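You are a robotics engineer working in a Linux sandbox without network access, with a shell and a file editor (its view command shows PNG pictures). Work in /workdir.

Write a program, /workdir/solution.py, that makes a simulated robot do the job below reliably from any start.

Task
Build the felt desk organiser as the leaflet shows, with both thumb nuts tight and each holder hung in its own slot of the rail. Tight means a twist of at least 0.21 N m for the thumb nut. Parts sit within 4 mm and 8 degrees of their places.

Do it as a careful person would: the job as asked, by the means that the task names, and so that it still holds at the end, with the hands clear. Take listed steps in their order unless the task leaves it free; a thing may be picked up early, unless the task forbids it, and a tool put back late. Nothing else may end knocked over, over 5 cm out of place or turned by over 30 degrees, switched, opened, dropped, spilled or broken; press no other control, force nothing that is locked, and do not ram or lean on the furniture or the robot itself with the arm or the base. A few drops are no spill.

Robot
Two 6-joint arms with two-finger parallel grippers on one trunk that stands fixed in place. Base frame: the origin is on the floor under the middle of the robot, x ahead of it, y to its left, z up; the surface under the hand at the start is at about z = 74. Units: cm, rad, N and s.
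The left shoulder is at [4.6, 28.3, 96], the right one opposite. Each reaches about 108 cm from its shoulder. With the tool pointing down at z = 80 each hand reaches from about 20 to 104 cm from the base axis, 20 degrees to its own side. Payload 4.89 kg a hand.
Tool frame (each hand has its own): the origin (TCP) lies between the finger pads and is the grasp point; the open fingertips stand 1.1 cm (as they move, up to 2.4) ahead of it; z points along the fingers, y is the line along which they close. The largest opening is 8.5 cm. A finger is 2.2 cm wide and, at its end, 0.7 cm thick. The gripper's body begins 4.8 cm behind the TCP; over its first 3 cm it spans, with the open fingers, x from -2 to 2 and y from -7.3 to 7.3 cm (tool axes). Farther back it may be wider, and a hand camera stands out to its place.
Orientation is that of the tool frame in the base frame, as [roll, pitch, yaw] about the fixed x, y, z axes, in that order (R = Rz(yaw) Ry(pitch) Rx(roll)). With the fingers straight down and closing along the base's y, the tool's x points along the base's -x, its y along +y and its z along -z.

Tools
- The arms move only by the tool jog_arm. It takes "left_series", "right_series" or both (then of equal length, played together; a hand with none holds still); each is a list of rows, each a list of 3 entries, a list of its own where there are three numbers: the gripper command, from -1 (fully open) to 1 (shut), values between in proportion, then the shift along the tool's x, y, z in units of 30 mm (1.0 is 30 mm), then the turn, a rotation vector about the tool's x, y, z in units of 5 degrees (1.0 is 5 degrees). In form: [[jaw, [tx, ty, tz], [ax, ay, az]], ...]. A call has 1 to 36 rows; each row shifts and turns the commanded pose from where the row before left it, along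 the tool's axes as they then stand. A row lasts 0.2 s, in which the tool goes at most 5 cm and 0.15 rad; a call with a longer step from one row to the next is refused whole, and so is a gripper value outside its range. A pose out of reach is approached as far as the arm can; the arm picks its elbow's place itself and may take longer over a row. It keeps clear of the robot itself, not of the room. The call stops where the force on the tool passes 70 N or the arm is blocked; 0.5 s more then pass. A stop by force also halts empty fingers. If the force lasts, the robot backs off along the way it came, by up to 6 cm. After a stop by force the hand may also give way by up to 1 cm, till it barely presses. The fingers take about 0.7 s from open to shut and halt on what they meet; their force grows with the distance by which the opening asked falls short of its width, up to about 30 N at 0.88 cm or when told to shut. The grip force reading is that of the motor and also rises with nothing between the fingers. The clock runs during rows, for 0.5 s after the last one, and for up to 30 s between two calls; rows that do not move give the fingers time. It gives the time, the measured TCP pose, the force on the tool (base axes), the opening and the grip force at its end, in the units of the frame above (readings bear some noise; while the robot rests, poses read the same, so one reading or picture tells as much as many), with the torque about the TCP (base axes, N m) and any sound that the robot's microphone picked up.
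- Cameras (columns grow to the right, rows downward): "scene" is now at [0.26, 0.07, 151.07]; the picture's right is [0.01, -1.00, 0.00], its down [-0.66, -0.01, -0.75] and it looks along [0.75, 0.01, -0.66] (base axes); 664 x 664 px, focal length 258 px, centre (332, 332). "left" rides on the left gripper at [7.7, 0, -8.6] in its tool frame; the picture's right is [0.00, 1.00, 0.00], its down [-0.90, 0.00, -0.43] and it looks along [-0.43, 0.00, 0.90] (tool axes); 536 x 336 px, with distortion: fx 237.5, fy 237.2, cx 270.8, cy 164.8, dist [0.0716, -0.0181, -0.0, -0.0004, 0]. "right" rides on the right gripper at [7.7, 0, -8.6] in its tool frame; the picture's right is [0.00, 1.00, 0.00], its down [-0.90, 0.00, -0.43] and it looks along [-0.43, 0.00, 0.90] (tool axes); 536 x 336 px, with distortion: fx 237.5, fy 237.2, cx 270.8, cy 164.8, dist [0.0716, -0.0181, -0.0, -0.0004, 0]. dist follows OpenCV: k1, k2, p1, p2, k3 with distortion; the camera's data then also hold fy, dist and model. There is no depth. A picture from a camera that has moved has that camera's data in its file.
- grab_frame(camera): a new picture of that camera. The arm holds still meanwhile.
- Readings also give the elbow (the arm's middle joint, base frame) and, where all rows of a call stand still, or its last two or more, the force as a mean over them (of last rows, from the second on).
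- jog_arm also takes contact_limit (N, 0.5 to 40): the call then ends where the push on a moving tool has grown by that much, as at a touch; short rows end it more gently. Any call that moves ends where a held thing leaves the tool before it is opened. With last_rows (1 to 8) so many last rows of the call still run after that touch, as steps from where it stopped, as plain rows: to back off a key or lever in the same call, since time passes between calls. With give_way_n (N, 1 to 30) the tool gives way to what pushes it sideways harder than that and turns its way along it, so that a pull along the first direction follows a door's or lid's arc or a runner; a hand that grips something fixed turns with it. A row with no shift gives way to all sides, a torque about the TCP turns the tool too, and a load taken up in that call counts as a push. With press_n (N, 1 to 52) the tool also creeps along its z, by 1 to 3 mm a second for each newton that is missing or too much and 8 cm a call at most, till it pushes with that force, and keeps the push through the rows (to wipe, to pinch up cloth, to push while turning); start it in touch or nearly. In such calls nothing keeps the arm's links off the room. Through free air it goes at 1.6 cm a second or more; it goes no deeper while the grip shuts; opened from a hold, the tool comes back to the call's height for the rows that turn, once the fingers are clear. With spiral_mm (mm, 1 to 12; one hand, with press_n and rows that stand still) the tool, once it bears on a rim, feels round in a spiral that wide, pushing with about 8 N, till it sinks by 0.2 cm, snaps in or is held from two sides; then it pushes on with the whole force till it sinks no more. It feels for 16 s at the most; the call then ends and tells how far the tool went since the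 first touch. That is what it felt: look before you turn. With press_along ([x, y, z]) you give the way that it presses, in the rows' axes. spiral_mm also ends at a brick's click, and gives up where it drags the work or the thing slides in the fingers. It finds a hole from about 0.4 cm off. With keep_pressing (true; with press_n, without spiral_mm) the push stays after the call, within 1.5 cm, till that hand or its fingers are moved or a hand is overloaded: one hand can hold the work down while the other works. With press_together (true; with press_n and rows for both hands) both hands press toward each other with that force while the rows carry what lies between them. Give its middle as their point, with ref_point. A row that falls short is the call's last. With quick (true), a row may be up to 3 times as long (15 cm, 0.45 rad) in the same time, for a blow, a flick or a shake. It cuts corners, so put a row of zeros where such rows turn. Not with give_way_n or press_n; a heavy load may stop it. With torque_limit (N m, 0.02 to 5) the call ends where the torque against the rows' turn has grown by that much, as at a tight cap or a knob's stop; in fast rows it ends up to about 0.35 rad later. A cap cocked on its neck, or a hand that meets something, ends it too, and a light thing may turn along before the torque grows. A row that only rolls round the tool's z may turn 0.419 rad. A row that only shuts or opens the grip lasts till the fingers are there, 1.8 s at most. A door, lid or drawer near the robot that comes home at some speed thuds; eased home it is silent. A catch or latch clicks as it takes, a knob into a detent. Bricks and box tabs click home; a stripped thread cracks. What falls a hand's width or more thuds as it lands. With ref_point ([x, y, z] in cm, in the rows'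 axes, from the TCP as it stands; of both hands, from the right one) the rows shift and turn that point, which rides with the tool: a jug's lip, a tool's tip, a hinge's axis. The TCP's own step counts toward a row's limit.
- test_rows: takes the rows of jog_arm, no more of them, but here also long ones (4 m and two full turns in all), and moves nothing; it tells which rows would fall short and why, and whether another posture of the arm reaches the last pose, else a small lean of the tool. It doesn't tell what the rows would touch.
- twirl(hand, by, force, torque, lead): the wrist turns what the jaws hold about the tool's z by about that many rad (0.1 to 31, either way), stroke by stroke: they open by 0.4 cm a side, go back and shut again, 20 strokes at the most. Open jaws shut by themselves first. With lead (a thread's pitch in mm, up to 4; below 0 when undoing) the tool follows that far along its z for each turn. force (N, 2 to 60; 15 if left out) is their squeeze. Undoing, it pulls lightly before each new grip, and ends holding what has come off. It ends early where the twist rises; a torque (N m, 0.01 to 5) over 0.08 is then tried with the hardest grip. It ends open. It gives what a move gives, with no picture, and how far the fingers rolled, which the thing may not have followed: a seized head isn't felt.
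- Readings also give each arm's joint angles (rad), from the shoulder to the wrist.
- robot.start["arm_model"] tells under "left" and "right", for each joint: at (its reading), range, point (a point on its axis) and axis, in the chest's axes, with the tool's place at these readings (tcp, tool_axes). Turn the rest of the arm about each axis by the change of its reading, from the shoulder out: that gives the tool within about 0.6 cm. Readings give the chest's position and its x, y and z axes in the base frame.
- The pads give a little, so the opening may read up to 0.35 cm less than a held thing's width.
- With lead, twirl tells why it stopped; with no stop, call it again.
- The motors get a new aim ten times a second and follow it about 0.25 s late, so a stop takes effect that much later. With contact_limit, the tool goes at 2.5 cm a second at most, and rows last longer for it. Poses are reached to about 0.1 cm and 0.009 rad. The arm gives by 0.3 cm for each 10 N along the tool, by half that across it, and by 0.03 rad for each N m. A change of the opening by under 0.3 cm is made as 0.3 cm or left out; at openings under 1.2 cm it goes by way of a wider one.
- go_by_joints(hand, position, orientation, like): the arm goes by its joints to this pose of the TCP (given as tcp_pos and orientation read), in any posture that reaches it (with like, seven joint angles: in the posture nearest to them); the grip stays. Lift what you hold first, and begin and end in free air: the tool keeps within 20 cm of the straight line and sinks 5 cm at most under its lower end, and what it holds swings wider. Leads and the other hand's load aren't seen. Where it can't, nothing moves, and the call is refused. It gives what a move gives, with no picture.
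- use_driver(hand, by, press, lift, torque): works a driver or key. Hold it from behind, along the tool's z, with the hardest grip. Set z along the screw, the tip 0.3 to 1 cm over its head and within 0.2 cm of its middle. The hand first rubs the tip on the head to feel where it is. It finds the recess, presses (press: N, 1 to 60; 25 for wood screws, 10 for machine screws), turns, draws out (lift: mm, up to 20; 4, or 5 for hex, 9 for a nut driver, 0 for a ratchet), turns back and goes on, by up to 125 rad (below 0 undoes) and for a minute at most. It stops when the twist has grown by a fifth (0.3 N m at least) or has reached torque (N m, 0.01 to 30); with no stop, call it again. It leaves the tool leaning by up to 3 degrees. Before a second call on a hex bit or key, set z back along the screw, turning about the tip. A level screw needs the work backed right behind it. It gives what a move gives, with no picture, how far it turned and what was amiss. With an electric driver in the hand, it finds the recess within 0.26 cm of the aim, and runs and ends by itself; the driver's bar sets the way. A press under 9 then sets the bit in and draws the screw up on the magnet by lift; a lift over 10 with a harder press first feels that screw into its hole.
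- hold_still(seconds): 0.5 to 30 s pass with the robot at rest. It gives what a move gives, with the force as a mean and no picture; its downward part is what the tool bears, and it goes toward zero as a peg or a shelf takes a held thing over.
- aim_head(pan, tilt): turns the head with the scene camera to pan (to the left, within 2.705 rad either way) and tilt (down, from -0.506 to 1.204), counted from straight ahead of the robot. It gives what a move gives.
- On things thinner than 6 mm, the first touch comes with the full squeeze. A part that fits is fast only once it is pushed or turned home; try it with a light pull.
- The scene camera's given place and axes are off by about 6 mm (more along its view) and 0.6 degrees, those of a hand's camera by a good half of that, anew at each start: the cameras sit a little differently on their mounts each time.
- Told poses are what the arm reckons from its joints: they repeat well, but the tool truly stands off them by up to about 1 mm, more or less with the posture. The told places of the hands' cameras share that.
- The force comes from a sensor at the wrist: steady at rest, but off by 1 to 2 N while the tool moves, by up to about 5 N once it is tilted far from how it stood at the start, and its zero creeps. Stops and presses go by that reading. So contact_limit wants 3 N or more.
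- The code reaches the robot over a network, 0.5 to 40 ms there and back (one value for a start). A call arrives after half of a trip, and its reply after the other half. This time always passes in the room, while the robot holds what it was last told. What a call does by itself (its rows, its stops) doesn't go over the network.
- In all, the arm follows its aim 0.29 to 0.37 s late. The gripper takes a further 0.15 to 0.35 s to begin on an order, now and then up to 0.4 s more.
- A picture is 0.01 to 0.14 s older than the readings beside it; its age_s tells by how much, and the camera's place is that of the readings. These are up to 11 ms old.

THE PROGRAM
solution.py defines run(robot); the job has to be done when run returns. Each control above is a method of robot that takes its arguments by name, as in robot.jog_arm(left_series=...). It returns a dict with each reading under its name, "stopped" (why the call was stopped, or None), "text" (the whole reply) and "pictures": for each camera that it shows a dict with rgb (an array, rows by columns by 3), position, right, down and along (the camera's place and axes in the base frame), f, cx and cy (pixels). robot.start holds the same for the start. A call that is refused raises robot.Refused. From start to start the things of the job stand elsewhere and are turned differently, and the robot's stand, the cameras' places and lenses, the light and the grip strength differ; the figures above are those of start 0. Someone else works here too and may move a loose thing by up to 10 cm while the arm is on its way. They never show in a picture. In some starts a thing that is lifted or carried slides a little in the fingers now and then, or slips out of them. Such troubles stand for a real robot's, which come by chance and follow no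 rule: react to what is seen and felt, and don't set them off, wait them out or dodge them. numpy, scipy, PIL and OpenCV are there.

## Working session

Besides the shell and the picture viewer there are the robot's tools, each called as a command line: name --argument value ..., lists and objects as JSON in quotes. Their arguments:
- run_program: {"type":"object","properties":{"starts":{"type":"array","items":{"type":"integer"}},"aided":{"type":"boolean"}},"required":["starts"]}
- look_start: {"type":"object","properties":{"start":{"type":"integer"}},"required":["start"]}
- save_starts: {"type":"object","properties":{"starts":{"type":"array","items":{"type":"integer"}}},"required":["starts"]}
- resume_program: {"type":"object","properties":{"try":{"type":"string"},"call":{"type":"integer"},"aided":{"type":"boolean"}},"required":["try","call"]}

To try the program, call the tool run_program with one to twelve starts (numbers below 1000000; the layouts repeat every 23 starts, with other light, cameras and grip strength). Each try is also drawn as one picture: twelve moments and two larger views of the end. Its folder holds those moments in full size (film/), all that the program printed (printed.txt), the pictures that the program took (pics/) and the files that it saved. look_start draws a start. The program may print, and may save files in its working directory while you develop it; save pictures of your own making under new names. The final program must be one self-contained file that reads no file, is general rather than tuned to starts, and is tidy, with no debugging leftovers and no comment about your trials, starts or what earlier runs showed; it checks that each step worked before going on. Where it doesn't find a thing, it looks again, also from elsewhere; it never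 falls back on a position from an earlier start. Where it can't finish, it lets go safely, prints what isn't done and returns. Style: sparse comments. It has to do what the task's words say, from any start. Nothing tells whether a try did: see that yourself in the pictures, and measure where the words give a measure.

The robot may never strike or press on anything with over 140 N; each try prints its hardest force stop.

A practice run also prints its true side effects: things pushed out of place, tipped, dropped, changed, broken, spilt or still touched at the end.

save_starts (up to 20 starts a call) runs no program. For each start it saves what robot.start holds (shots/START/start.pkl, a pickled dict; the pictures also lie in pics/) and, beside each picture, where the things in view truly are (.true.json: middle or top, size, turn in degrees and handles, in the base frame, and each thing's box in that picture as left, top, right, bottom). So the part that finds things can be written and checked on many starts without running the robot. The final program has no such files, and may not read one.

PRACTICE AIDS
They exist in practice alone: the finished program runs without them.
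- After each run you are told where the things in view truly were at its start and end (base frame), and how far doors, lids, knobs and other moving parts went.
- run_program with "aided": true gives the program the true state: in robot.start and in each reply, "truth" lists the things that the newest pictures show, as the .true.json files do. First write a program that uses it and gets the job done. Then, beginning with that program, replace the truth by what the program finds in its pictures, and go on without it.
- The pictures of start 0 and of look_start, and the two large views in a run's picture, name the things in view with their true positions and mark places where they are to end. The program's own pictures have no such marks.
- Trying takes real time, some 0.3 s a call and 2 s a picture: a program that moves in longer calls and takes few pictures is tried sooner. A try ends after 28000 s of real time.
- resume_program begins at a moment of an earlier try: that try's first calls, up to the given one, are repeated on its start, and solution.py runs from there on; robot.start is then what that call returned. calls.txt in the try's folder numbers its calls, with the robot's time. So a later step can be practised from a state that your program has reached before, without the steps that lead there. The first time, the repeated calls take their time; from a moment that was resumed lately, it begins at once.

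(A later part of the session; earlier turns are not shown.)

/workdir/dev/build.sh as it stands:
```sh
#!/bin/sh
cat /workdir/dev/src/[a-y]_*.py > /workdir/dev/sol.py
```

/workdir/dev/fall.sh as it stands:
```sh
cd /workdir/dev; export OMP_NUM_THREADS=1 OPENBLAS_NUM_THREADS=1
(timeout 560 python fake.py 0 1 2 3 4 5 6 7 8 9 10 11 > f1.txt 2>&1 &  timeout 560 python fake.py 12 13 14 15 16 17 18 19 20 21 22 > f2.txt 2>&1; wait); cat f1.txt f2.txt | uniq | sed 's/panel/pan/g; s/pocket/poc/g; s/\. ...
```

```bash
cd /workdir; cat dev/src/c_*
```

```text
# Seeing

HUES = {"red": (2, 14), "orange": (-50, 15), "yellow": (-87, 11), "green": (-147, 14), "teal": (174, 6),
        "blue": (155, 7)}
GREYS = {"dark": (0.0, -0.25), "white": (0.1, 0.35), "metal": (-0.4, -0.1)}
CELL, CORNER, CELLS = 0.5, np.array([54.0, -72.0, TABLE + 0.1]), np.array([132, 268, 40])
RESTING = np.array([1.0, 1.0, 0.001, 1e-4, 1e-4, 0.2])
FREE = np.array([1.0, 1.0, 1.0, 0.2, 0.2, 0.2])
SHAKE = np.array([0.06, 0.06, 0.06, 0.0015, 0.0015, 0.0015])
SURE = 0.55
MOUNT = np.array([0.3, 0.3, 0.4, 0.007, 0.007, 0.007])


def ramp(value, zero, one):
    return np.clip((value - zero) / (one - zero), 0, 1)


def sample(image, u, v, how=cv2.INTER_LINEAR):
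    return cv2.remap(image, np.float32(u), np.float32(v), how)


class Camera:
    """What has been learnt about a hand camera: its error of mounting and the colour it gives the table."""

    def __init__(self):
        self.error = np.zeros(6)
        self.wood = np.array([110.0, 95.0, 80.0])


class Shot:
    def __init__(self, picture, camera, arms):
        u, _, vt = np.linalg.svd(np.array([picture[k] for k in ("right", "down", "along")], float).T)
        self.told = pose(picture["position"], u @ vt)
        self.camera, self.arms, self.shake = camera, arms, np.zeros(6)
        self.image = np.float32(picture["rgb"])
        self.focal = np.float32([picture["f"], picture.get("fy", picture["f"])])
        self.centre = np.float32([picture["cx"], picture["cy"]])
        self.lens = [float(k) for k in picture.get("dist", [0] * 5)]
        self.size = np.array(self.image.shape[1::-1])
        self.cache = {}
        self.settle()
        table = np.c_[np.mgrid[64:102:1.5, -56:30:1.5].reshape(2, -1).T, np.full(26 * 58, TABLE)]
        uv, ok = self.project(table)
        ok &= ~arms.hide(table, self.eye)
        seen = self.image[uv[ok, 1].astype(int), uv[ok, 0].astype(int)] + 4
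        tone = np.log(seen[:, 0] / seen[:, 2])
        seen = seen[abs(tone - np.log(camera.wood[0] / camera.wood[2])) < 0.22]
        if len(seen) > 60:
            light = np.percentile(seen[:, 1], 55)
            camera.wood = light * np.median(seen / seen[:, 1:2], 0)
        self.wood = camera.wood

    def settle(self):
        error = self.camera.error + self.shake
        T = self.told @ pose(error[:3], rot(error[3:]))
        self.R, self.eye = T[:3, :3], T[:3, 3]

    def project(self, points, border=2):
        c = (points - self.eye.astype(points.dtype)) @ self.R.astype(points.dtype)
        depth = np.maximum(c[..., 2], 0.5)
        x, y = c[..., 0] / depth, c[..., 1] / depth
        r = np.minimum(x * x + y * y, 2.5)
        k1, k2, p1, p2, k3 = self.lens
        g = 1 + r * (k1 + r * (k2 + r * k3))
        u = (x * g + 2 * p1 * x * y + p2 * (r + 2 * x * x)) * self.focal[0] + self.centre[0]
        v = (y * g + p1 * (r + 2 * y * y) + 2 * p2 * x * y) * self.focal[1] + self.centre[1]
        ok = (depth > 3) & (u > border) & (v > border) & (u < self.size[0] - border) & (v < self.size[1] - border)
        return np.stack([u, v], -1), ok

    def tint(self, colour):
        """For each pixel, how well it goes with a colour."""
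        if colour not in self.cache:
            level = np.log((cv2.GaussianBlur(self.image, (0, 0), 0.7) + 4) / np.float32(self.wood))
            a, b, light = level[..., 0] - level[..., 1], level[..., 2] - level[..., 1], level.mean(2)
            if colour in HUES:
                hue, width = HUES[colour]
                off = abs((np.degrees(np.arctan2(b, a)) - hue + 180) % 360 - 180)
                fit = ramp(off, width + 6, width) * ramp(np.hypot(a, b), 0.28, 0.48)
            elif colour in GREYS:
                fit = ramp(np.hypot(a + 0.15, b - 0.18), 0.16, 0.09) * ramp(light, *GREYS[colour])
            else:
                fit = ramp(np.hypot(a, b), 0.13, 0.07)
            self.cache[colour] = np.float32(fit)
        return self.cache[colour]

    def rays(self):
        uv = np.mgrid[1.5:self.size[1]:4, 1.5:self.size[0]:4][::-1].transpose(1, 2, 0)
        flat = (uv - self.centre) / self.focal
        flat /= 1 + self.lens[0] * 0.7 * dot(flat, flat)[..., None]
        return unit(np.dstack([flat, np.ones(flat.shape[:2])])) @ self.R.T

    def unblocked(self):
        """For each pixel, whether it looks past the robot's arms."""
        if "unblocked" not in self.cache:
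            rays = self.rays()
            clear = ~self.arms.hide(self.eye + 45 * rays.reshape(-1, 3), self.eye, 0.05)
            self.cache["unblocked"] = cv2.resize(np.float32(clear).reshape(rays.shape[:2]), tuple(self.size))
        return self.cache["unblocked"]

    def unexplained(self, table, known):
        """For each pixel, whether it looks at the table's top rather than past it or at a known solid."""
        rays = self.rays()
        cell = (self.eye + rays * (TABLE - self.eye[2]) / np.minimum(rays[..., 2:], -0.01) - CORNER) / CELL
        mask = cv2.resize(sample(np.float32(table), cell[..., 1], cell[..., 0]), tuple(self.size))
        for uv in self.project(known.corners())[0]:
            cv2.fillConvexPoly(mask, cv2.convexHull(np.int32(uv.round().clip(-9999, 9999))), 0.0)
        return mask


class Sighting:
    """A thing's edge samples that a shot can see, and the picture's edges within a span of pixels across each."""

    def __init__(self, shot, edges, colour, own, others, span):
        tangent = edges[:, 3:6]
        across = np.cross(tangent, unit(edges[:, :3] - shot.eye))
        points = edges[:, :3] + edges[:, 6:] * unit(across)
        uv, ok = shot.project(points, 6)
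        ok &= dot(across, across) > 0.08
        for solids, grow in ((own, -0.04), (others, 0.08), (shot.arms, 0.08)):
            if ok.any():
                ok[ok] = ~solids.hide(points[ok], shot.eye, grow)
        self.shot, self.points, self.uv = shot, points[ok], uv[ok]
        if len(self.points) >= 4:
            slope = (shot.project(self.points[:, None] + 0.01 * EYE)[0] - self.uv[:, None]) / 0.01
            self.along = unit((tangent[ok][:, None] @ slope)[:, 0])
            self.normal = self.along[:, ::-1] * (-1, 1)
            self.slope = (slope @ self.normal[..., None])[..., 0]
            self.scan(colour, span)

    def scan(self, colour, span):
        steps = np.arange(-span - 1, span + 1.01, 0.5)
        at = self.uv[:, None] + steps[:, None] * self.normal[:, None]
        profile = sum(sample(self.shot.image, *(at + k * self.along[:, None]).transpose(2, 0, 1), cv2.INTER_CUBIC)
                      for k in (-1.4, 0, 1.4)) / 3
        change = profile[:, 2:] - profile[:, :-2]
        change = np.sqrt(dot(change, change) * 100 / (profile[:, 1:-1].mean(2).clip(0) + 15))
        a, b, c, steps = change[:, :-2], change[:, 1:-1], change[:, 2:], steps[2:-2]
        power = b
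        if colour in HUES:
            sides = (at[:, 2:-2] + k * self.normal[:, None] for k in (-2, 2))
            near, far = (sample(self.shot.tint(colour), *side.transpose(2, 0, 1)) for side in sides)
            power = b * (0.2 + 0.6 * np.maximum(near, far) + 1.2 * abs(near - far))
        self.peaks = np.where((b >= a) & (b > c) & (power > 4), power, 0)
        best = np.arange(len(b)), (np.sqrt(self.peaks) * np.exp(-0.5 * (steps / (0.6 * span)) ** 2)).argmax(1)
        self.strength = self.peaks[best]
        shift = 0.25 * (a - c)[best] / np.minimum((a - 2 * b + c)[best], -1e-6)
        self.offset = np.where(self.strength > 0, steps[best[1]] + shift, 0)

    def marks(self):
        return np.exp(-(self.offset / 0.9) ** 2) * ramp(self.strength, 3, 11)

    def trust(self):
        """Weights for the samples: errors along one edge go together, and edges side by side get mixed up."""
        across, along = (abs(self.uv @ way.T - dot(self.uv, way)).T for way in (self.normal, self.along))
        parallel = abs(self.normal @ self.normal.T) > 0.98
        mixed = parallel & (along < 6) & (across > 0.35) & (across < 2.6)
        fellows = (parallel & (across < 0.35 + 0.01 * along)).sum(1)
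        return np.where(mixed.any(1), 0.5, 1.0) * 8 / (fellows + 9)

    def motion(self, pivot):
        """How many pixels each sample goes across its edge for a shift, and for a turn about a pivot."""
        return np.c_[self.slope, np.cross(self.points - pivot, self.slope)]


def sightings(thing, shots, others, span):
    edges, own = thing.edges(), thing.solids()
    found = (Sighting(shot, edges, thing.shape.colour, own, others, span) for shot in shots)
    return [sighting for sighting in found if len(sighting.points) >= 4]


def adjust(things, doubts, shots, others, spans, shake=False, calibrate=False, careful=False):
    """Fits the poses of things to the edges in the shots, and if asked the cameras' poses with them."""
    cameras = list({id(s.camera): s.camera for s in shots}.values()) if calibrate else []
    shaken = shots if shake else []
    doubts = list(doubts) + [SHAKE] * len(shaken) + [MOUNT] * len(cameras)
    stiff = block_diag(*(np.diag(d ** -2.0) if d.ndim == 1 else inv(d) for d in doubts))
    moved = np.zeros((len(things), 6))
    for span in spans:
        rows, offsets, weights = [np.zeros((0, len(stiff)))], [[]], [[]]
        for i, thing in enumerate(things):
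            for seen in sightings(thing, shots, others + solids_of(things[:i] + things[i + 1:]), span):
                row = np.zeros((len(seen.points), len(stiff) // 6, 6))
                row[:, i] = seen.motion(thing.centre())
                view = -seen.motion(seen.shot.eye) @ block_diag(seen.shot.R, seen.shot.R)
                if shake:
                    row[:, len(things) + shots.index(seen.shot)] = view
                if calibrate:
                    row[:, len(things) + len(shaken) + cameras.index(seen.shot.camera)] = view
                rows.append(row.reshape(len(row), -1))
                offsets.append(seen.offset)
                weights.append(np.minimum(seen.strength / 25, 1) * (0.25 * seen.trust() if careful else 1))
        J, offset, weight = np.vstack(rows), np.concatenate(offsets), np.concatenate(weights)
        so_far = np.concatenate([moved.ravel()] + [s.shake for s in shaken] + [c.error for c in cameras])
        step = np.zeros(len(stiff))
        for loose in (0.6, 0.3, 0.25, 0.25):
            w = weight / (1 + ((offset - J @ step) / (loose * span)) ** 2)
            step = np.linalg.solve(J.T @ (J * w[:, None]) + stiff, J.T @ (w * offset) - stiff @ so_far)
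        steps = iter(step.reshape(-1, 6))
        moved += step[:moved.size].reshape(-1, 6)
        for thing in things:
            thing.move(nudged(thing.T, next(steps), thing.centre()))
        for shot in shaken:
            shot.shake = shot.shake + next(steps)
        for camera in cameras:
            camera.error = camera.error + next(steps)
        for shot in shaken or shots * calibrate:
            shot.settle()


def support(thing, shots, others):
    """The share of the visible edge samples that the shots bear out, and how many are visible."""
    marks = np.concatenate([[]] + [seen.marks() for seen in sightings(thing, shots, others, 1.5)])
    return marks.sum() / (len(marks) + 5), len(marks)


def evidence(thing, shots, others):
    """How much the shots speak for a pose, edge by edge, and the share of its edges that they bear out."""
    found = [(seen.marks(), seen.trust()) for seen in sightings(thing, shots, others, 1.5)]
    marks, weights = np.hstack([np.zeros((2, 0))] + found)
    return weights @ (marks - 0.3), weights @ marks / (weights.sum() + 2)


def surprise(steps):
    return 2 * np.log1p(2 * dot(steps, steps))


def candidates(thing, spread, shots, others, count=4, span=36):
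    """Steps from the believed pose, in units of the spread, that lay many samples on edges."""
    found = sightings(thing, shots, others, span)
    if not found:
        return []
    J = np.vstack([seen.motion(thing.centre()) for seen in found]) @ spread
    weights = np.concatenate([seen.trust() for seen in found])
    marks = np.float32(ramp(np.vstack([seen.peaks for seen in found]), 3, 11))
    steps = RNG.standard_t(3, (2000, 6)) * (RNG.random((2000, 6)) < 0.6) * 1.5
    for blur, size in ((5, 0.6), (3.5, 0.4), (2.5, 0.2), (1.6, 0.1), (1.3, 0)):
        spreadout = np.minimum(cv2.GaussianBlur(marks, (31, 1), blur) * 2.5 * blur, 1)
        spreadout -= 0.5 * cv2.blur(spreadout, (41, 1))
        index = np.clip(2 * (steps @ J.T + span) + 0.5, 0, 4 * span).astype(int)
        value = spreadout[np.arange(len(J)), index] @ weights - surprise(steps)
        steps = steps[np.argsort(0.6 * ranks(steps.round() @ 9.0 ** np.arange(6), value) - value)[:100]]
        if size:
            kicks = RNG.standard_t(3, (900, 6)) * (RNG.random((900, 6)) < 0.4) * size
            steps = np.vstack([steps, np.tile(steps, (9, 1)) + kicks])
    chosen = []
    for step in steps:
        if all(abs(J @ (step - other)).max() > 3 for other in chosen):
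            chosen.append(step)
    return chosen[:count]


def track(thing, spread, shots, others):
    """The likeliest pose near the believed one as (evidence, support, pose). A column of spread is a likely error."""
    options = []
    for start in [np.zeros(6)] + candidates(thing, spread, shots, others):
        trial = thing.copy_at(nudged(thing.T, spread @ start, thing.centre()))
        spans = (3, 2, 2) if start.any() else (5, 3, 2, 2)
        adjust([trial], [spread @ spread.T], shots, others, spans, careful=True)
        step = np.linalg.solve(spread, np.r_[trial.centre() - thing.centre(), rotvec(trial.T @ inv(thing.T))])
        weight, share = evidence(trial, shots, others)
        options.append((weight - surprise(step), share, trial.T))
    return max(options, key=lambda option: option[0])


def skin(shape, R, count=90):
    """Points that show the shape's colour when it is turned by R, and points just beside it that do not."""
    rng, solids = np.random.default_rng(1), shape.solids
    half = solids.size[:, :3] + 0.75 * solids.size[:, 3:]
    faces = half.prod(1)[:, None] / half
    area = (faces * (1 if shape.colour in HUES else abs(R[2]) + 1e-4)).ravel()
    box, axis = np.divmod(rng.choice(len(area), 12 * count, p=area / area.sum()), 3)
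    spot = rng.uniform(-1, 1, (len(box), 3))
    spot[np.arange(len(box)), axis] = rng.choice((-1, 1), len(box)) if shape.colour in HUES else np.sign(R[2, axis])
    points = solids.T[box, :3, 3] + spot * np.maximum(half[box] - 0.1, 0)
    beside = points + np.c_[unit(rng.normal(size=(len(box), 2))) * 1.3, np.zeros(len(box))] @ R
    level, level_beside = points @ R[:2].T, beside @ R[:2].T
    clear = norm(level_beside[:, None] - level[:400], axis=2).min(1) > 0.8
    return points[:count], np.resize(beside[clear], (count // 2, 3))


def colour_match(thing, shots, others):
    points = carry(thing.T, skin(thing.shape, thing.T[:3, :3])[0])
    marks = [[]]
    for shot in shots:
        uv, ok = shot.project(points)
        ok &= ~(others + shot.arms).hide(points, shot.eye, 0.1)
        marks.append(shot.tint(thing.shape.colour)[uv[ok, 1].round().astype(int), uv[ok, 0].round().astype(int)])
    marks = np.concatenate(marks)
    return marks.sum() / (len(marks) + 1)


def colour_covered(thing, shots):
    """How much of the colour around the thing lies within its outline."""
    inside, total = 0.0, 1.0
    for shot in shots:
        uv, ok = shot.project(thing.solids().corners())
        if ok.any():
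            low = np.maximum(uv.min((0, 1)) - 7, 0).astype(int)
            high = np.minimum(uv.max((0, 1)) + 8, shot.size).astype(int)
            tint = shot.tint(thing.shape.colour)[low[1]:high[1], low[0]:high[0]] > 0.7
            outline = np.zeros(tint.shape, np.uint8)
            for corners in np.int32(((uv - low) * 16).clip(-99999, 99999)):
                cv2.fillConvexPoly(outline, cv2.convexHull(corners), 1, shift=4)
            inside, total = inside + (tint * outline).sum(), total + tint.sum()
    return inside / total


class Space:
    """A grid over the table that tells how far the shots agree on a colour at each place."""

    def __init__(self, shots, table=None):
        self.shots = shots
        self.points = np.indices(CELLS, np.float32).reshape(3, -1).T * np.float32(CELL) + np.float32(CORNER)
        self.maps = np.empty((len(shots), CELLS[0], CELLS[1] * CELLS[2], 2), np.int16)
        self.project()
        self.table = self.table_top() if table is None else table

    def project(self):
        for shot, maps in zip(self.shots, self.maps):
            for sheet, uv in zip(self.points.reshape(CELLS[0], -1, 3), maps):
                uv[:] = shot.project(sheet)[0].clip(-9, 999).round()
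        self.seen = self.gather(shot.unblocked() for shot in self.shots) + 0.4

    def gather(self, images):
        return sum(cv2.remap(image, uv, None, cv2.INTER_NEAREST) for image, uv in zip(images, self.maps)).ravel()

    def ground(self, colour):
        return (self.gather(s.tint(colour) * s.unblocked() for s in self.shots) / self.seen).reshape(CELLS)[..., 0]

    def table_top(self):
        wood = cv2.morphologyEx(np.uint8(self.ground("wood") > 0.6), cv2.MORPH_OPEN, np.ones((3, 3)))
        _, labels, stats, _ = cv2.connectedComponentsWithStats(wood)
        wood = np.uint8(labels == 1 + stats[1:, cv2.CC_STAT_AREA].argmax())
        box = cv2.boxPoints(cv2.minAreaRect(cv2.findNonZero(wood)))
        return cv2.fillConvexPoly(0 * wood, np.int32(box.round()), 1)

    def leaflets(self):
        """The poses of the leaflets, each from the long line where its foot meets the table."""
        white, found = cv2.morphologyEx(self.ground("metal"), cv2.MORPH_CLOSE, np.ones((3, 3))), []
        x, y = np.mgrid[-50:51, -50:51] * CELL
        yaws, responses = np.radians(np.arange(-36, 37, 2)), []
        for yaw in yaws:
            behind, along = x * np.cos(yaw) + y * np.sin(yaw), abs(y * np.cos(yaw) - x * np.sin(yaw))
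            kernel = 2.0 * ((behind > 0) & (behind < 4) & (along < 21)) - ((abs(behind) < 4) & (along < 24))
            responses.append(cv2.filter2D(white, -1, np.float32(kernel), borderType=cv2.BORDER_REPLICATE))
        responses = np.array(responses) * self.table * (CORNER[0] + CELL * np.arange(CELLS[0]) > 90)[:, None]
        while responses.max() > 220:
            turn, *cell = np.unravel_index(responses.argmax(), responses.shape)
            foot = np.r_[CORNER[:2] + CELL * np.array(cell), TABLE]
            found.append(pose(foot, rot((yaws[turn] - np.pi / 2) * Z) @ about(X, -27)))
            responses[..., max(0, cell[1] - 76):cell[1] + 76] = 0
        return found

    def agreement(self, colour, things):
        alike = solids_of(t for t in things if t.shape is LEAFLET or colour in GREYS and t.shape.colour in GREYS)
        share = self.gather(s.tint(colour) * s.unblocked() * (0.5 + 0.5 * s.unexplained(self.table, alike))
                            for s in self.shots) / self.seen
        cells = np.flatnonzero(share > 0.2)
        share[cells[solids_of(things).contain(self.points[cells])]] = 0.2
        return (share.reshape(CELLS) ** 2 * self.table[..., None]).ravel()

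    def propose(self, shape, things, count, leaning=False):
        """Likely poses of a shape, found by letting many guesses climb the colour's agreement."""
        share = self.agreement(shape.colour, things)
        if share.max() < 0.1:
            return []
        cells = np.flatnonzero(share > 0.3 * share.max())
        crowd = cv2.blur(np.float32(share.reshape(CELLS) ** 2).sum(2), (15, 15)).ravel()
        chance = share[cells] ** 2 / np.sqrt(crowd[cells // CELLS[2]] + 0.02)
        rests = shape.rests
        if leaning:
            rests = pose(R=Rotation.random(60, random_state=RNG).as_matrix())
            rests[:30, :3, :3] = rot(RNG.normal(size=(30, 3)) * 0.25) @ RNG.choice(shape.rests, 30)[:, :3, :3]
        skins = np.float32([np.vstack(skin(shape, T[:3, :3], 60)) for T in rests])
        weights = np.r_[np.full(60, 1 / 60), np.full(30, -0.8 / 30)]
        strides = np.array([CELLS[1] * CELLS[2], CELLS[2], 1])

        def score(T, kind):
            index = ((carry(np.float32(T), skins[kind]) - np.float32(CORNER)) / CELL + 0.5).astype(int)
            return share[np.clip(index, 0, CELLS - 1) @ strides] @ weights

        def grounded(T, raised):
            low = shape.solids.at(T).lowest() - TABLE
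            T[:, 2, 3] += np.clip(low, 0, np.where(raised, 19 if leaning else 2.2, 0)) - low
            return T

        n = 12000
        kind, raised = RNG.integers(len(rests), size=n), RNG.random(n) < (0.7 if leaning else 0.35)
        T = pose(R=about(Z, RNG.uniform(0, 360, n))) @ rests[kind]
        anchor = carry(T, skins[kind, RNG.integers(60, size=n)][:, None])[:, 0]
        T[:, :3, 3] += self.points[RNG.choice(cells, n, p=chance / chance.sum())] - anchor
        T = grounded(T, raised)
        value = score(T, kind)
        swing = np.array([1, 1, 0.6, leaning / shape.radius, leaning / shape.radius, 1 / shape.radius])
        for keep, rounds, size in ((900, 14, 1.2), (300, 20, 0.7), (160, 30, 0.3)):
            region = place(T, shape.middle)[:, :2] // 12 @ (1, 50)
            crowding = ranks(2 * kind + raised, value) + 2 * ranks(region, value)
            chosen = np.argsort(crowding * 0.4 / keep - value)[:keep]
            T, kind, raised, value = T[chosen], kind[chosen], raised[chosen], value[chosen]
            for _ in range(rounds):
                step = RNG.normal(size=(keep, 6)) * swing * size * (RNG.random((keep, 6)) < 0.6)
                step[:, :2] += T[:, :2, 0] * RNG.normal(size=(keep, 1)) * size * shape.radius / 12
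                trial = grounded(nudged(T, step, place(T, shape.middle)), raised)
                trial_value = score(trial, kind)
                better = trial_value > value
                T[better], value[better] = trial[better], trial_value[better]
        found, values = [], []
        for i in np.argsort(-value):
            if value[i] > 0.3 * value.max() and is_new(shape, T[i], found, 1.0, 25):
                values.append(value[i] - 0.04 * sum(apart(T[i], U, shape.middle)[0] < 6 for U in found))
                found.append(T[i])
        return [found[i] for i in np.argsort(values)[::-1][:count]]


def ranks(groups, value):
    """Each value's place within its group, from the top."""
    order = np.lexsort((-value, groups))
    rank = np.empty(len(order))
    rank[order] = np.arange(len(order)) - np.searchsorted(groups[order], groups[order])
    return rank


def is_new(shape, T, known, distance, angle):
    if not known:
        return True
    off, turn = apart((T @ shape.twins)[:, None], np.array(known), shape.middle)
    return not ((off < distance) & (turn < angle)).any()


def levelled(shape, T):
    """The nearest pose in which the shape lies level, and how many degrees that is away."""
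    ups = (shape.twins[:, None, :3, :3] @ shape.rests[:, 2, :3, None]).reshape(-1, 3)
    up = T[:3, :3] @ ups[np.argmax(ups @ T[2, :3])]
    angle = np.arccos(min(up[2], 1))
    return nudged(T, np.r_[0, 0, 0, unit(np.cross(up, Z)) * angle], place(T, shape.middle)), np.degrees(angle)


def at_height(shape, T, height):
    return pose((TABLE + height - shape.solids.at(T).lowest()) * Z) @ T


def doubt_of(thing):
    """How freely a fit may move the thing: if it lies level it stays level, and on the table it stays there."""
    T, angle = levelled(thing.shape, thing.T)
    if angle > 0.7:
        return FREE
    raised = thing.lowest() > TABLE + 0.25
    thing.move(T if raised else at_height(thing.shape, T, 0))
    return RESTING + [0, 0, 0.5 * raised, 0, 0, 0]


def merit(thing, shots, others):
    if others.contain(carry(thing.T, thing.shape.filling)).mean() > 0.3 or thing.lowest() < TABLE - 0.5:
        return 0.0
    share, count = support(thing, shots, others)
    value = share * count / (count + 15) * (0.4 + 0.6 * ramp(colour_match(thing, shots, others), 0.1, 0.7))
    if thing.shape.colour in HUES:
        value *= 0.5 + 0.5 * colour_covered(thing, shots) ** 4
    upright = (thing.T @ thing.shape.twins)[:, 2, 2].max() > 0.9
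    return value if upright else 0.92 * value


def best_shots(thing, shots, count=6):
    """The shots that show most of the thing from nearest."""
    points = carry(thing.T, thing.shape.edges[::8, :3])

    def worth(shot):
        uv, ok = shot.project(points)
        return shot.unblocked()[uv[ok, 1].astype(int), uv[ok, 0].astype(int)].sum() / norm(shot.eye - thing.centre())

    return shots if len(shots) <= count else sorted(shots, key=worth)[-count:]


def best_fit(shape, guesses, shots, others, doubt=None, spans=(5, 3, 2)):
    """Each guess fitted to the edges, as (merit, pose) with the best first."""
    results = []
    for T in guesses:
        trial = Thing("", shape, T)
        useful = best_shots(trial, shots)
        adjust([trial], [doubt_of(trial) if doubt is None else doubt], useful, others, spans)
        results.append((merit(trial, useful, others), trial.T))
    return sorted(results, key=lambda r: -r[0])


def lookalikes(shape, T):
    """The poses that fill nearly the same space as T."""
    extent = np.ptp(shape.corners, axis=0)
    turns = [R for R in Rotation.create_group("O").as_matrix().round()
             if abs(abs(R) @ extent - extent).max() < 1.45]
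    found = [T]
    for other in T @ shape.turned(turns):
        if is_new(shape, other, found, 9, 20):
            found.append(other)
    return found + [T @ pose(X * d) for d in (-1.4, -0.7, 0.7, 1.4) if shape.radius > 12]


def jiggled(shape, T, size, leaning=False):
    swing = np.array([1, 1, leaning, leaning / shape.radius, leaning / shape.radius, 1 / max(shape.radius, 3)])
    return nudged(T, RNG.normal(size=6) * swing * size, place(T, shape.middle))


def polish(shape, guesses, shots, others, leaning=False):
    """The best of the guesses and of its lookalikes, with its merit."""
    doubt = FREE if leaning else None
    results = best_fit(shape, guesses, shots, others, doubt)
    for attempt in range(4):
        best = results[0][1]
        guesses = lookalikes(shape, best)
        if not leaning:
            height = shape.solids.at(best).lowest() - TABLE
            level = [T for T, angle in (levelled(shape, T) for T in guesses) if angle < 30]
            guesses = [at_height(shape, T, h) for T in level for h in ((0, height) if height > 0.25 else (0,))]
            guesses += [pose(d * Z) @ best for d in (-0.5, 0.5, 1) if height + d > 0.3]
        if attempt:
            guesses = [jiggled(shape, T, 0.3, leaning) for T in guesses * (1 + 8 // len(guesses))]
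        results = sorted(results + best_fit(shape, guesses, shots, others, doubt), key=lambda r: -r[0])
        if results[0][0] > SURE and not is_new(shape, results[0][1], [best], 0.25, 5):
            break
    on_table = [r for r in results if shape.solids.at(r[1]).lowest() < TABLE + 0.25 and r[0] > 0.95 * results[0][0]]
    return (on_table or results)[0]


def search(shape, space, things, leaning=False):
    """The best pose for a shape anywhere in the space, among other things, with its merit."""
    guesses = space.propose(shape, things, 14, leaning)
    return polish(shape, guesses, space.shots, solids_of(things), leaning) if guesses else (0.0, None)
```

```bash
cd /workdir; tail -qn1 runs/024*/printed.txt; grep -h "^calls" runs/024*/printed.txt; df -h /workdir | tail -1; du -sh runs; sh dev/build.sh; time sh dev/fall.sh
```

```text
calls 574 clock 1322 wall 1711 cpu 110 MB 597
calls 807 clock 1762 wall 2214 cpu 162 MB 736
calls 721 clock 1682 wall 2040 cpu 117 MB 819
calls 552 clock 1285 wall 1596 cpu 100 MB 575
calls 689 clock 1498 wall 1938 cpu 109 MB 656
calls 633 clock 1435 wall 1783 cpu 109 MB 532
calls 574 clock 1322 wall 1711 cpu 110 MB 597
calls 807 clock 1762 wall 2214 cpu 162 MB 736
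calls 721 clock 1682 wall 2040 cpu 117 MB 819
calls 552 clock 1285 wall 1596 cpu 100 MB 575
calls 689 clock 1498 wall 1938 cpu 109 MB 656
calls 633 clock 1435 wall 1783 cpu 109 MB 532
/dev/vda        252G  3.7G   78G   5% /
2.1G	runs
0 ok nut:lSET6.4 DRAG[90,-4]->[80,-1],4 post:r2.8 post:r2.4 pan:l1 rail:l1.5 pan:l0.7 bar:l1.9 nut:l1.9 nut:r1.9 hook:l2.1 poc:l1.4 dish:l2.4 cup:r2.3 
1 ok dish:rSET5.6 poc:rSET6 hook:lSET8.7 DRAG[90,-6]->[72,-6],16 post:r1.5 post:r1.7 pan:l0.4 rail:l1.3 pan:l0.5 bar:l1.3 nut:r1.9 nut:rSET6.9 nut:r2.1 hook:l2.3 poc:r1.4 dish:r2 cup:r2.3 
2 ok cup:rSET5.5 poc:rSET5.5 DRAG[91,-14]->[71,-12],4 post:r2.7 post:r1.7 pan:l0.4 rail:l1.3 pan:l0.5 bar:l1.4 nut:r1.9 nut:r1.9 hook:rSET9.7 hook:r2.4 poc:r0.9 dish:r3 cup:r2.3 
3 ok cup:lSET5.5 poc:rSET5.2 hook:lSET6.7 DRAG[89,-2]->[77,-2],4 post:r2.4 post:r3.9 pan:l0.4 rail:l4.9 pan:l0.5 bar:l1.7 nut:rSET6.4 nut:l1.9 nut:r1.9 hook:l2.1 poc:l0.9 dish:l2.9 cup:l2.3 
4 ok cup:rSET5.8 dish:rSET6 poc:lSET5.4 hook:rSET6.8 DRAG[97,-5]->[77,-3],12 post:r2.4 post:r1.5 pan:l1.2 rail:l1.3 pan:l0.5 bar:l1.7 nut:rSET7.3 nut:l1.9 nut:r1.9 hook:r2.1 poc:l0.9 dish:r2 cup:r2.3 
5 ok dish:rSET5 DRAG[83,-13]->[70,-13],12 post:r1.5 post:r1.5 pan:l0.4 rail:l1.3 pan:l0.5 bar:l1.3 nut:r1.9 nut:r1.9 hook:rSET6.7 hook:r2.1 poc:r1.7 dish:r2 cup:rSET8.1 cup:r2.3 
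6 ok dish:rSET5.3 hook:lSET7.3 DRAG[90,-1]->[80,-0],16 post:r2.4 post:r3.1 pan:l0.8 rail:l1.4 pan:l0.7 bar:l1.8 nut:l1.9 nut:r2.1 hook:l2.4 poc:rSET5.2 poc:r0.9 dish:r2 cup:l2.8 
7 ok poc:lSET5.2 DRAG[91,-1]->[78,-3],4 post:r1.7 post:r1.5 pan:l0.4 rail:l1.3 pan:l0.5 bar:l1.9 nut:l1.9 nut:r1.9 hook:rSET9.7 hook:r2.1 poc:l0.9 dish:l2.3 cup:r2.3 
8 ok cup:rSET5.5 poc:rSET5.2 hook:rSET7.4 DRAG[97,-0]->[79,0],12 post:r2.4 post:r1.5 pan:l0.4 rail:l1.3 pan:l0.5 bar:l2.1 nut:rSET6.8 nut:l1.9 nut:r1.9 hook:r2.1 poc:l0.9 dish:l2 cup:l2.3 
9 ok dish:rSET5.2 poc:rSET5.5 DRAG[85,-6]->[72,-8],16 post:r1.6 post:r1.7 pan:l0.4 rail:l1.3 pan:l0.5 bar:l1.3 nut:r1.9 nut:r1.9 hook:lSET8.8 hook:l2.5 poc:r0.9 dish:r2 cup:rSET9.3 cup:r2.3 
10 ok dish:rSET5.6 poc:rSET5.6 hook:lSET6.9 nut:rSET6.5 DRAG[93,-8]->[70,-8],24 post:r1.5 post:r1.7 pan:l0.4 rail:l2.3 pan:l0.5 bar:l1.3 nut:r1.9 nut:r1.9 hook:l2.2 poc:r0.9 dish:r2 cup:r3.9 
11 ok cup:rSET6.1 dish:rSET5.1 poc:lSET5.7 hook:lSET7.5 nut:rSET7 nut:lSET7.2 DRAG[99,-4]->[71,-1],8 post:r1.5 post:r1.7 pan:l0.4 rail:l1.3 pan:l0.5 bar:l1.8 nut:r1.9 nut:l1.9 hook:l2.2 poc:l1 dish:r2 cup:r2.3 
12 ok DRAG[91,8]->[88,8],8 post:l1.9 post:r1.5 pan:l2.1 rail:l3.4 pan:l1.3 bar:l3 nut:rSET8.5 nut:l2.6 nut:r4.4 hook:r2.1 poc:l2.8 dish:l2.4 cup:l2.3 
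13 ok dish:lSET5 poc:lSET5.5 hook:rSET6.8 DRAG[94,-6]->[74,-8],0 post:r1.9 post:r2 pan:l0.4 rail:l1.3 pan:l0.5 bar:l1.5 nut:r2.1 nut:rSET6.6 nut:r1.9 hook:r2.1 poc:l0.9 dish:l2 cup:r2.3 
14 ok cup:rSET6 dish:rSET5.2 hook:rSET6.8 DRAG[92,-3]->[77,-2],4 post:r1.7 post:r1.5 pan:l0.4 rail:l1.3 pan:l0.5 bar:l1.8 nut:rSET12.6 nut:l2 nut:rSET6.7 nut:r1.9 hook:r2.1 poc:r0.9 dish:r2 cup:r2.3 
15 ok dish:rSET5.2 nut:rSET6.5 DRAG[90,-6]->[77,-6],4 post:r2.4 post:r2.2 pan:l1 rail:l1.6 pan:l0.7 bar:l1.8 nut:rSET6.8 nut:l1.9 nut:r1.9 hook:r3.5 poc:rSET6 poc:r0.9 dish:r2 cup:r2.7 
16 ok dish:rSET5.1 poc:lSET5.4 hook:rSET6.7 DRAG[84,-10]->[71,-12],4 post:r1.5 post:r1.5 pan:l0.4 rail:l1.3 pan:l0.5 bar:l1.5 nut:rSET6.8 nut:r1.9 nut:r1.9 hook:r2.1 poc:r0.9 dish:r2 cup:r2.3 
17 ok cup:rSET5.6 dish:lSET5.1 hook:lSET6.7 nut:rSET6.6 DRAG[90,-11]->[70,-13],0 post:r1.5 post:r1.5 pan:l0.4 rail:l1.3 pan:l0.5 bar:l1.3 nut:rSET7.4 nut:r1.9 nut:r1.9 hook:l2.1 poc:r3 dish:l2 cup:r2.3 
18 ok cup:rSET5.7 dish:lSET5 poc:rSET5.5 nut:rSET6.5 nut:rSET6.6 DRAG[89,-11]->[70,-13],4 post:r2.4 post:r1.5 pan:l0.4 rail:l1.3 pan:l0.5 bar:l1.8 nut:r1.9 nut:r1.9 hook:r2.1 poc:r0.9 dish:l2 cup:r2.3 
19 ok dish:rSET5 poc:rSET5.5 hook:rSET6.9 nut:rSET6.7 DRAG[96,-11]->[71,-13],0 post:r1.9 post:r1.5 pan:l0.5 rail:l1.3 pan:l0.5 bar:l1.7 nut:r1.9 nut:r1.9 hook:r2.1 poc:r0.9 dish:r2 cup:r2.3 
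20 ok dish:lSET5 poc:lSET5.5 hook:rSET6.8 nut:rSET6.7 DRAG[93,-7]->[75,-8],16 post:r1.7 post:r1.5 pan:l0.5 rail:l1.3 pan:l0.5 bar:l1.7 nut:r1.9 nut:r1.9 hook:r2.1 poc:l0.9 dish:l2 cup:r3.1 
21 ok dish:lSET4.9 poc:lSET5.2 nut:rSET6.9 DRAG[96,-7]->[79,-4],16 post:r1.9 post:r1.7 pan:l1.1 rail:l1.5 pan:l0.7 bar:l1.9 nut:r1.9 nut:r2.3 hook:r2.1 poc:l0.9 dish:l2 cup:rSET7 cup:l2.3 
22 ok cup:rSET5.7 dish:rSET5 poc:lSET5.5 nut:lSET6.8 DRAG[96,-5]->[78,-5],0 post:r1.7 post:r1.5 pan:l1.4 rail:l1.8 pan:l0.7 bar:l2.1 nut:l1.9 nut:rSET6.7 nut:r1.9 hook:r3 poc:l0.9 dish:r2 cup:r2.3 
real	4m51.678s
user	8m46.611s
sys	0m17.357s
```

```bash
cd /workdir/dev; cat ts.py; cat fake.py | head -80; free -m
```

```text
# ts.py RUN[:npics] ... : the real survey on recorded overview pictures
from data import *
import re
from tsurvey import err
class Off(Builder):
    def __init__(s,d,n):
        s.left,s.right=s.arms=Arm('left'),Arm('right'); s.parts={k:Thing(k,v) for k,v in SHAPES.items()}; s.base=s.parts['base']; s.fixtures=[]; s.misses=0; s.rec=[]; s.asked=[]
        for name,p in pics(d)[:n]:
            u,_,vt=np.linalg.svd(np.array([p[k] for k in('right','down','along')]).T); T=pose(p['position'],u@vt)@inv(CAMERA)
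            a=getattr(s,name); o=s.other(a); o.T=o.home
            s.rec.append(Shot(p,a.camera,hand_solids(8.5)[:-1].at(T)+o.solids()))
    def overview(s): return s.rec
    def confirm(s,part,leaning=False): s.asked.append(part.name); return 1.0
    def locate(s,part,shots=()): s.asked.append('LOST '+part.name)
def go(a):
    d,_,n=a.partition(':'); k=int(re.search(r'start(\d+)',d)[1]); t0=time.time()
    b=Off('/workdir/runs/'+d,int(n or 12)); b.survey(); tr=truth(k); out=''
    for th in b.parts.values():
        if th.lost: continue
        e=err(th.name,th.T,tr); m=merit(th,th.shots,b.others(th))
        bad=e[0]>.3 or e[1]>(9 if th.shape is NUT else 3)
        if bad or m<SURE: out+=f'{th.name} {m:.2f}'+(f' !!!{e[2].round(2)},{e[1]:.0f}' if bad else "")+'; '
    print(a,[f.name[:4] for f in b.fixtures],[x.camera.error[:3].round(2).tolist() for x in b.arms],round(time.time()-t0),'s',out,[x for x in b.asked if 'LOST' in x],flush=True)
    return b
if __name__=='__main__':
    for a in sys.argv[1:]: go(a)
"""kinematic fake robot; vision replaced by truth"""
from data import *
import sol, traceback
class Refused(Exception): pass
class Fake:
    Refused=Refused
    def __init__(s,k):
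        s.start=pickle.load(open(f'/workdir/shots/{k%23}/start.pkl','rb')); s.o=dict(s.start,stopped=None); s.calls=0; s.t=0; s.pics=0; s.b=None; s.worst=9
        s.T={n:pose(s.o[n+'_tcp_pos'],Rotation.from_euler('xyz',s.o[n+'_orientation']).as_matrix()) for n in('left','right')}
    def jog_arm(s,left_series=None,right_series=None,**k):
        s.calls+=1
        for n,rows in(('left',left_series),('right',right_series)):
            if not rows: continue
            assert len(rows)<=36
            arm=getattr(s.b,n); path=[]
            for j,t,a in rows:
                assert -1<=j<=1 and norm(t)*3<=5.0 and norm(a)*np.radians(5)<=.15,(j,t,a)
                s.T[n]=s.T[n]@pose(np.array(t)*3,rot(np.radians(a)*5)); path.append(s.T[n])
            st,ro,ok=arm.posture(np.array(path))
            if st.max()>81.3 or abs(ro).max()>3.04: print('   !!unreachable',n,st.max().round(1),abs(ro).max().round(2),[f.name for f in traceback.extract_stack()[-6:-2]])
            w=(1-j)*4.25
            s.o[n+'_opening']=w if w>=s.o[n+'_opening'] and not arm.part else max(w,s.stop(arm,w))
            s.o[n+'_tcp_pos']=s.T[n][:3,3]; s.o[n+'_orientation']=Rotation.from_matrix(s.T[n][:3,:3]).as_euler('xyz')
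        s.t+=.2*len(left_series or right_series)+.5
        s.o['stopped']=None; return dict(s.o)
    def stop(s,arm,w):
        if arm.part: return arm.span
        f=[f.name for f in traceback.extract_stack()]
        return (.56 if w==0 and 'drag' in f else s.b.want if 'take' in f and w<s.b.want else 0)
    def twirl(s,hand,**k): s.o[hand+'_opening']=3.6; return dict(s.o,text='',stopped='torque')
    def test_rows(s,**k): return {'text':'every row is in reach'}
    def hold_still(s,**k): s.t+=1; return dict(s.o)
class FB(Builder):
    def __init__(s,r,k):
        r.b=s; s.k=k; super().__init__(r); s.steps=[]
    def shoot(s,arm): s.robot.pics+=1; return None
    def refit(s,part,shots,wb=False,doubt=None):
        if wb and doubt is not None: part.T=s.seat(part)
        return True
    def watch(s,arm,part,n,*a):
        r=super().watch(arm,part,n,*a)
        if len(r)<=n: s.steps.append(f'VIEWS{len(r)-1}/{n}')
        return r
    def is_caught(s,arm): return True
    def inspect(s,*a): s.robot.pics+=1
    def take(s,arm,part,grasp,width): s.want=width; return super().take(arm,part,grasp,width)
    def set_down(s,arm,T):
        part=arm.part; super().set_down(arm,T)
    def verify(s,part): part.T=s.seat(part); s.robot.pics+=2
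    def advance(s,plan):
        if plan.step: 
            arm,g,act,wh=plan.step; T=(plan.part.T@plan.grasps.T[g])
            s.steps.append(f'{plan.part.name.split()[-1]}:{arm.name[0]}{"" if act=="mount" else act.split()[0].upper()}{plan.cost:.1f}')
        return super().advance(plan)
    def drag(s,site):
        s.steps.append(f'DRAG{s.base.T[:2,3].round().tolist()}->{site[:2,3].round().tolist()},{apart(site,s.base.T)[1]:.0f}'); super().drag(site)
    def survey(s):
        s.fixtures=[Thing('unseen',UNSEEN,pose())]
        n=len(s.overview()); 
        if n<12: print('  only',n,'views')
        tr=truth(s.k)
        if s.k==3: tr['rail']=nudged(tr['rail'],np.array([0,0,.5,0,.035,0]),tr['rail'][:3,3])
        for n,p in s.parts.items(): p.T=tr[n]; p.lost=False
        s.fixtures=[Thing('leaflet',LEAFLET,pose((max(107,s.base.T[0,3]+9),s.base.T[1,3],74),about(Z,-90)@about(X,-27)))]
        s.table=np.zeros(CELLS[:2],np.uint8); x0=min(p.centre()[0] for p in s.parts.values())-4
        s.table[int((x0-54)*2):,:int((s.parts['wide panel'].centre()[1]+8+72)*2)]=1
        class Sp:
            seen=np.full(CELLS,5)
            def ground(q,c): return np.ones(CELLS[:2])
        s.note_fixtures(Sp())
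        if os.path.exists(f'/workdir/dev/real/{s.k}.pkl'):
            st=pickle.load(open(f'/workdir/dev/real/{s.k}.pkl','rb')); s.table,s.bare=st['table'],st['bare']
            s.fixtures=[Thing(n,{"leaflet":LEAFLET,"peg holder":PEG_HOLDER,"slotted holder":SLOTTED_HOLDER}.get(n) or fixture_shape(b),T) for n,T,b in st['fixtures']]
            if s.k==3: s.parts['rail'].T=st['parts']['rail']
if __name__=='__main__':
  for k in map(int,sys.argv[1:]):
    t0=time.time(); r=Fake(k); b=FB(r,k)
    sol.print=lambda *a:(print('  ',*a) if 'in place' not in str(a[0]) and a[0]!='' else None)
    try: b.build(); ok="ok" if len(b.base.mounted)==12 else "FAIL"
    except Trouble as e: ok='FAIL '+str(e)
               total        used        free      shared  buff/cache   available
Mem:            3984         362        3313          13         543        3622
Swap:              0           0           0
```

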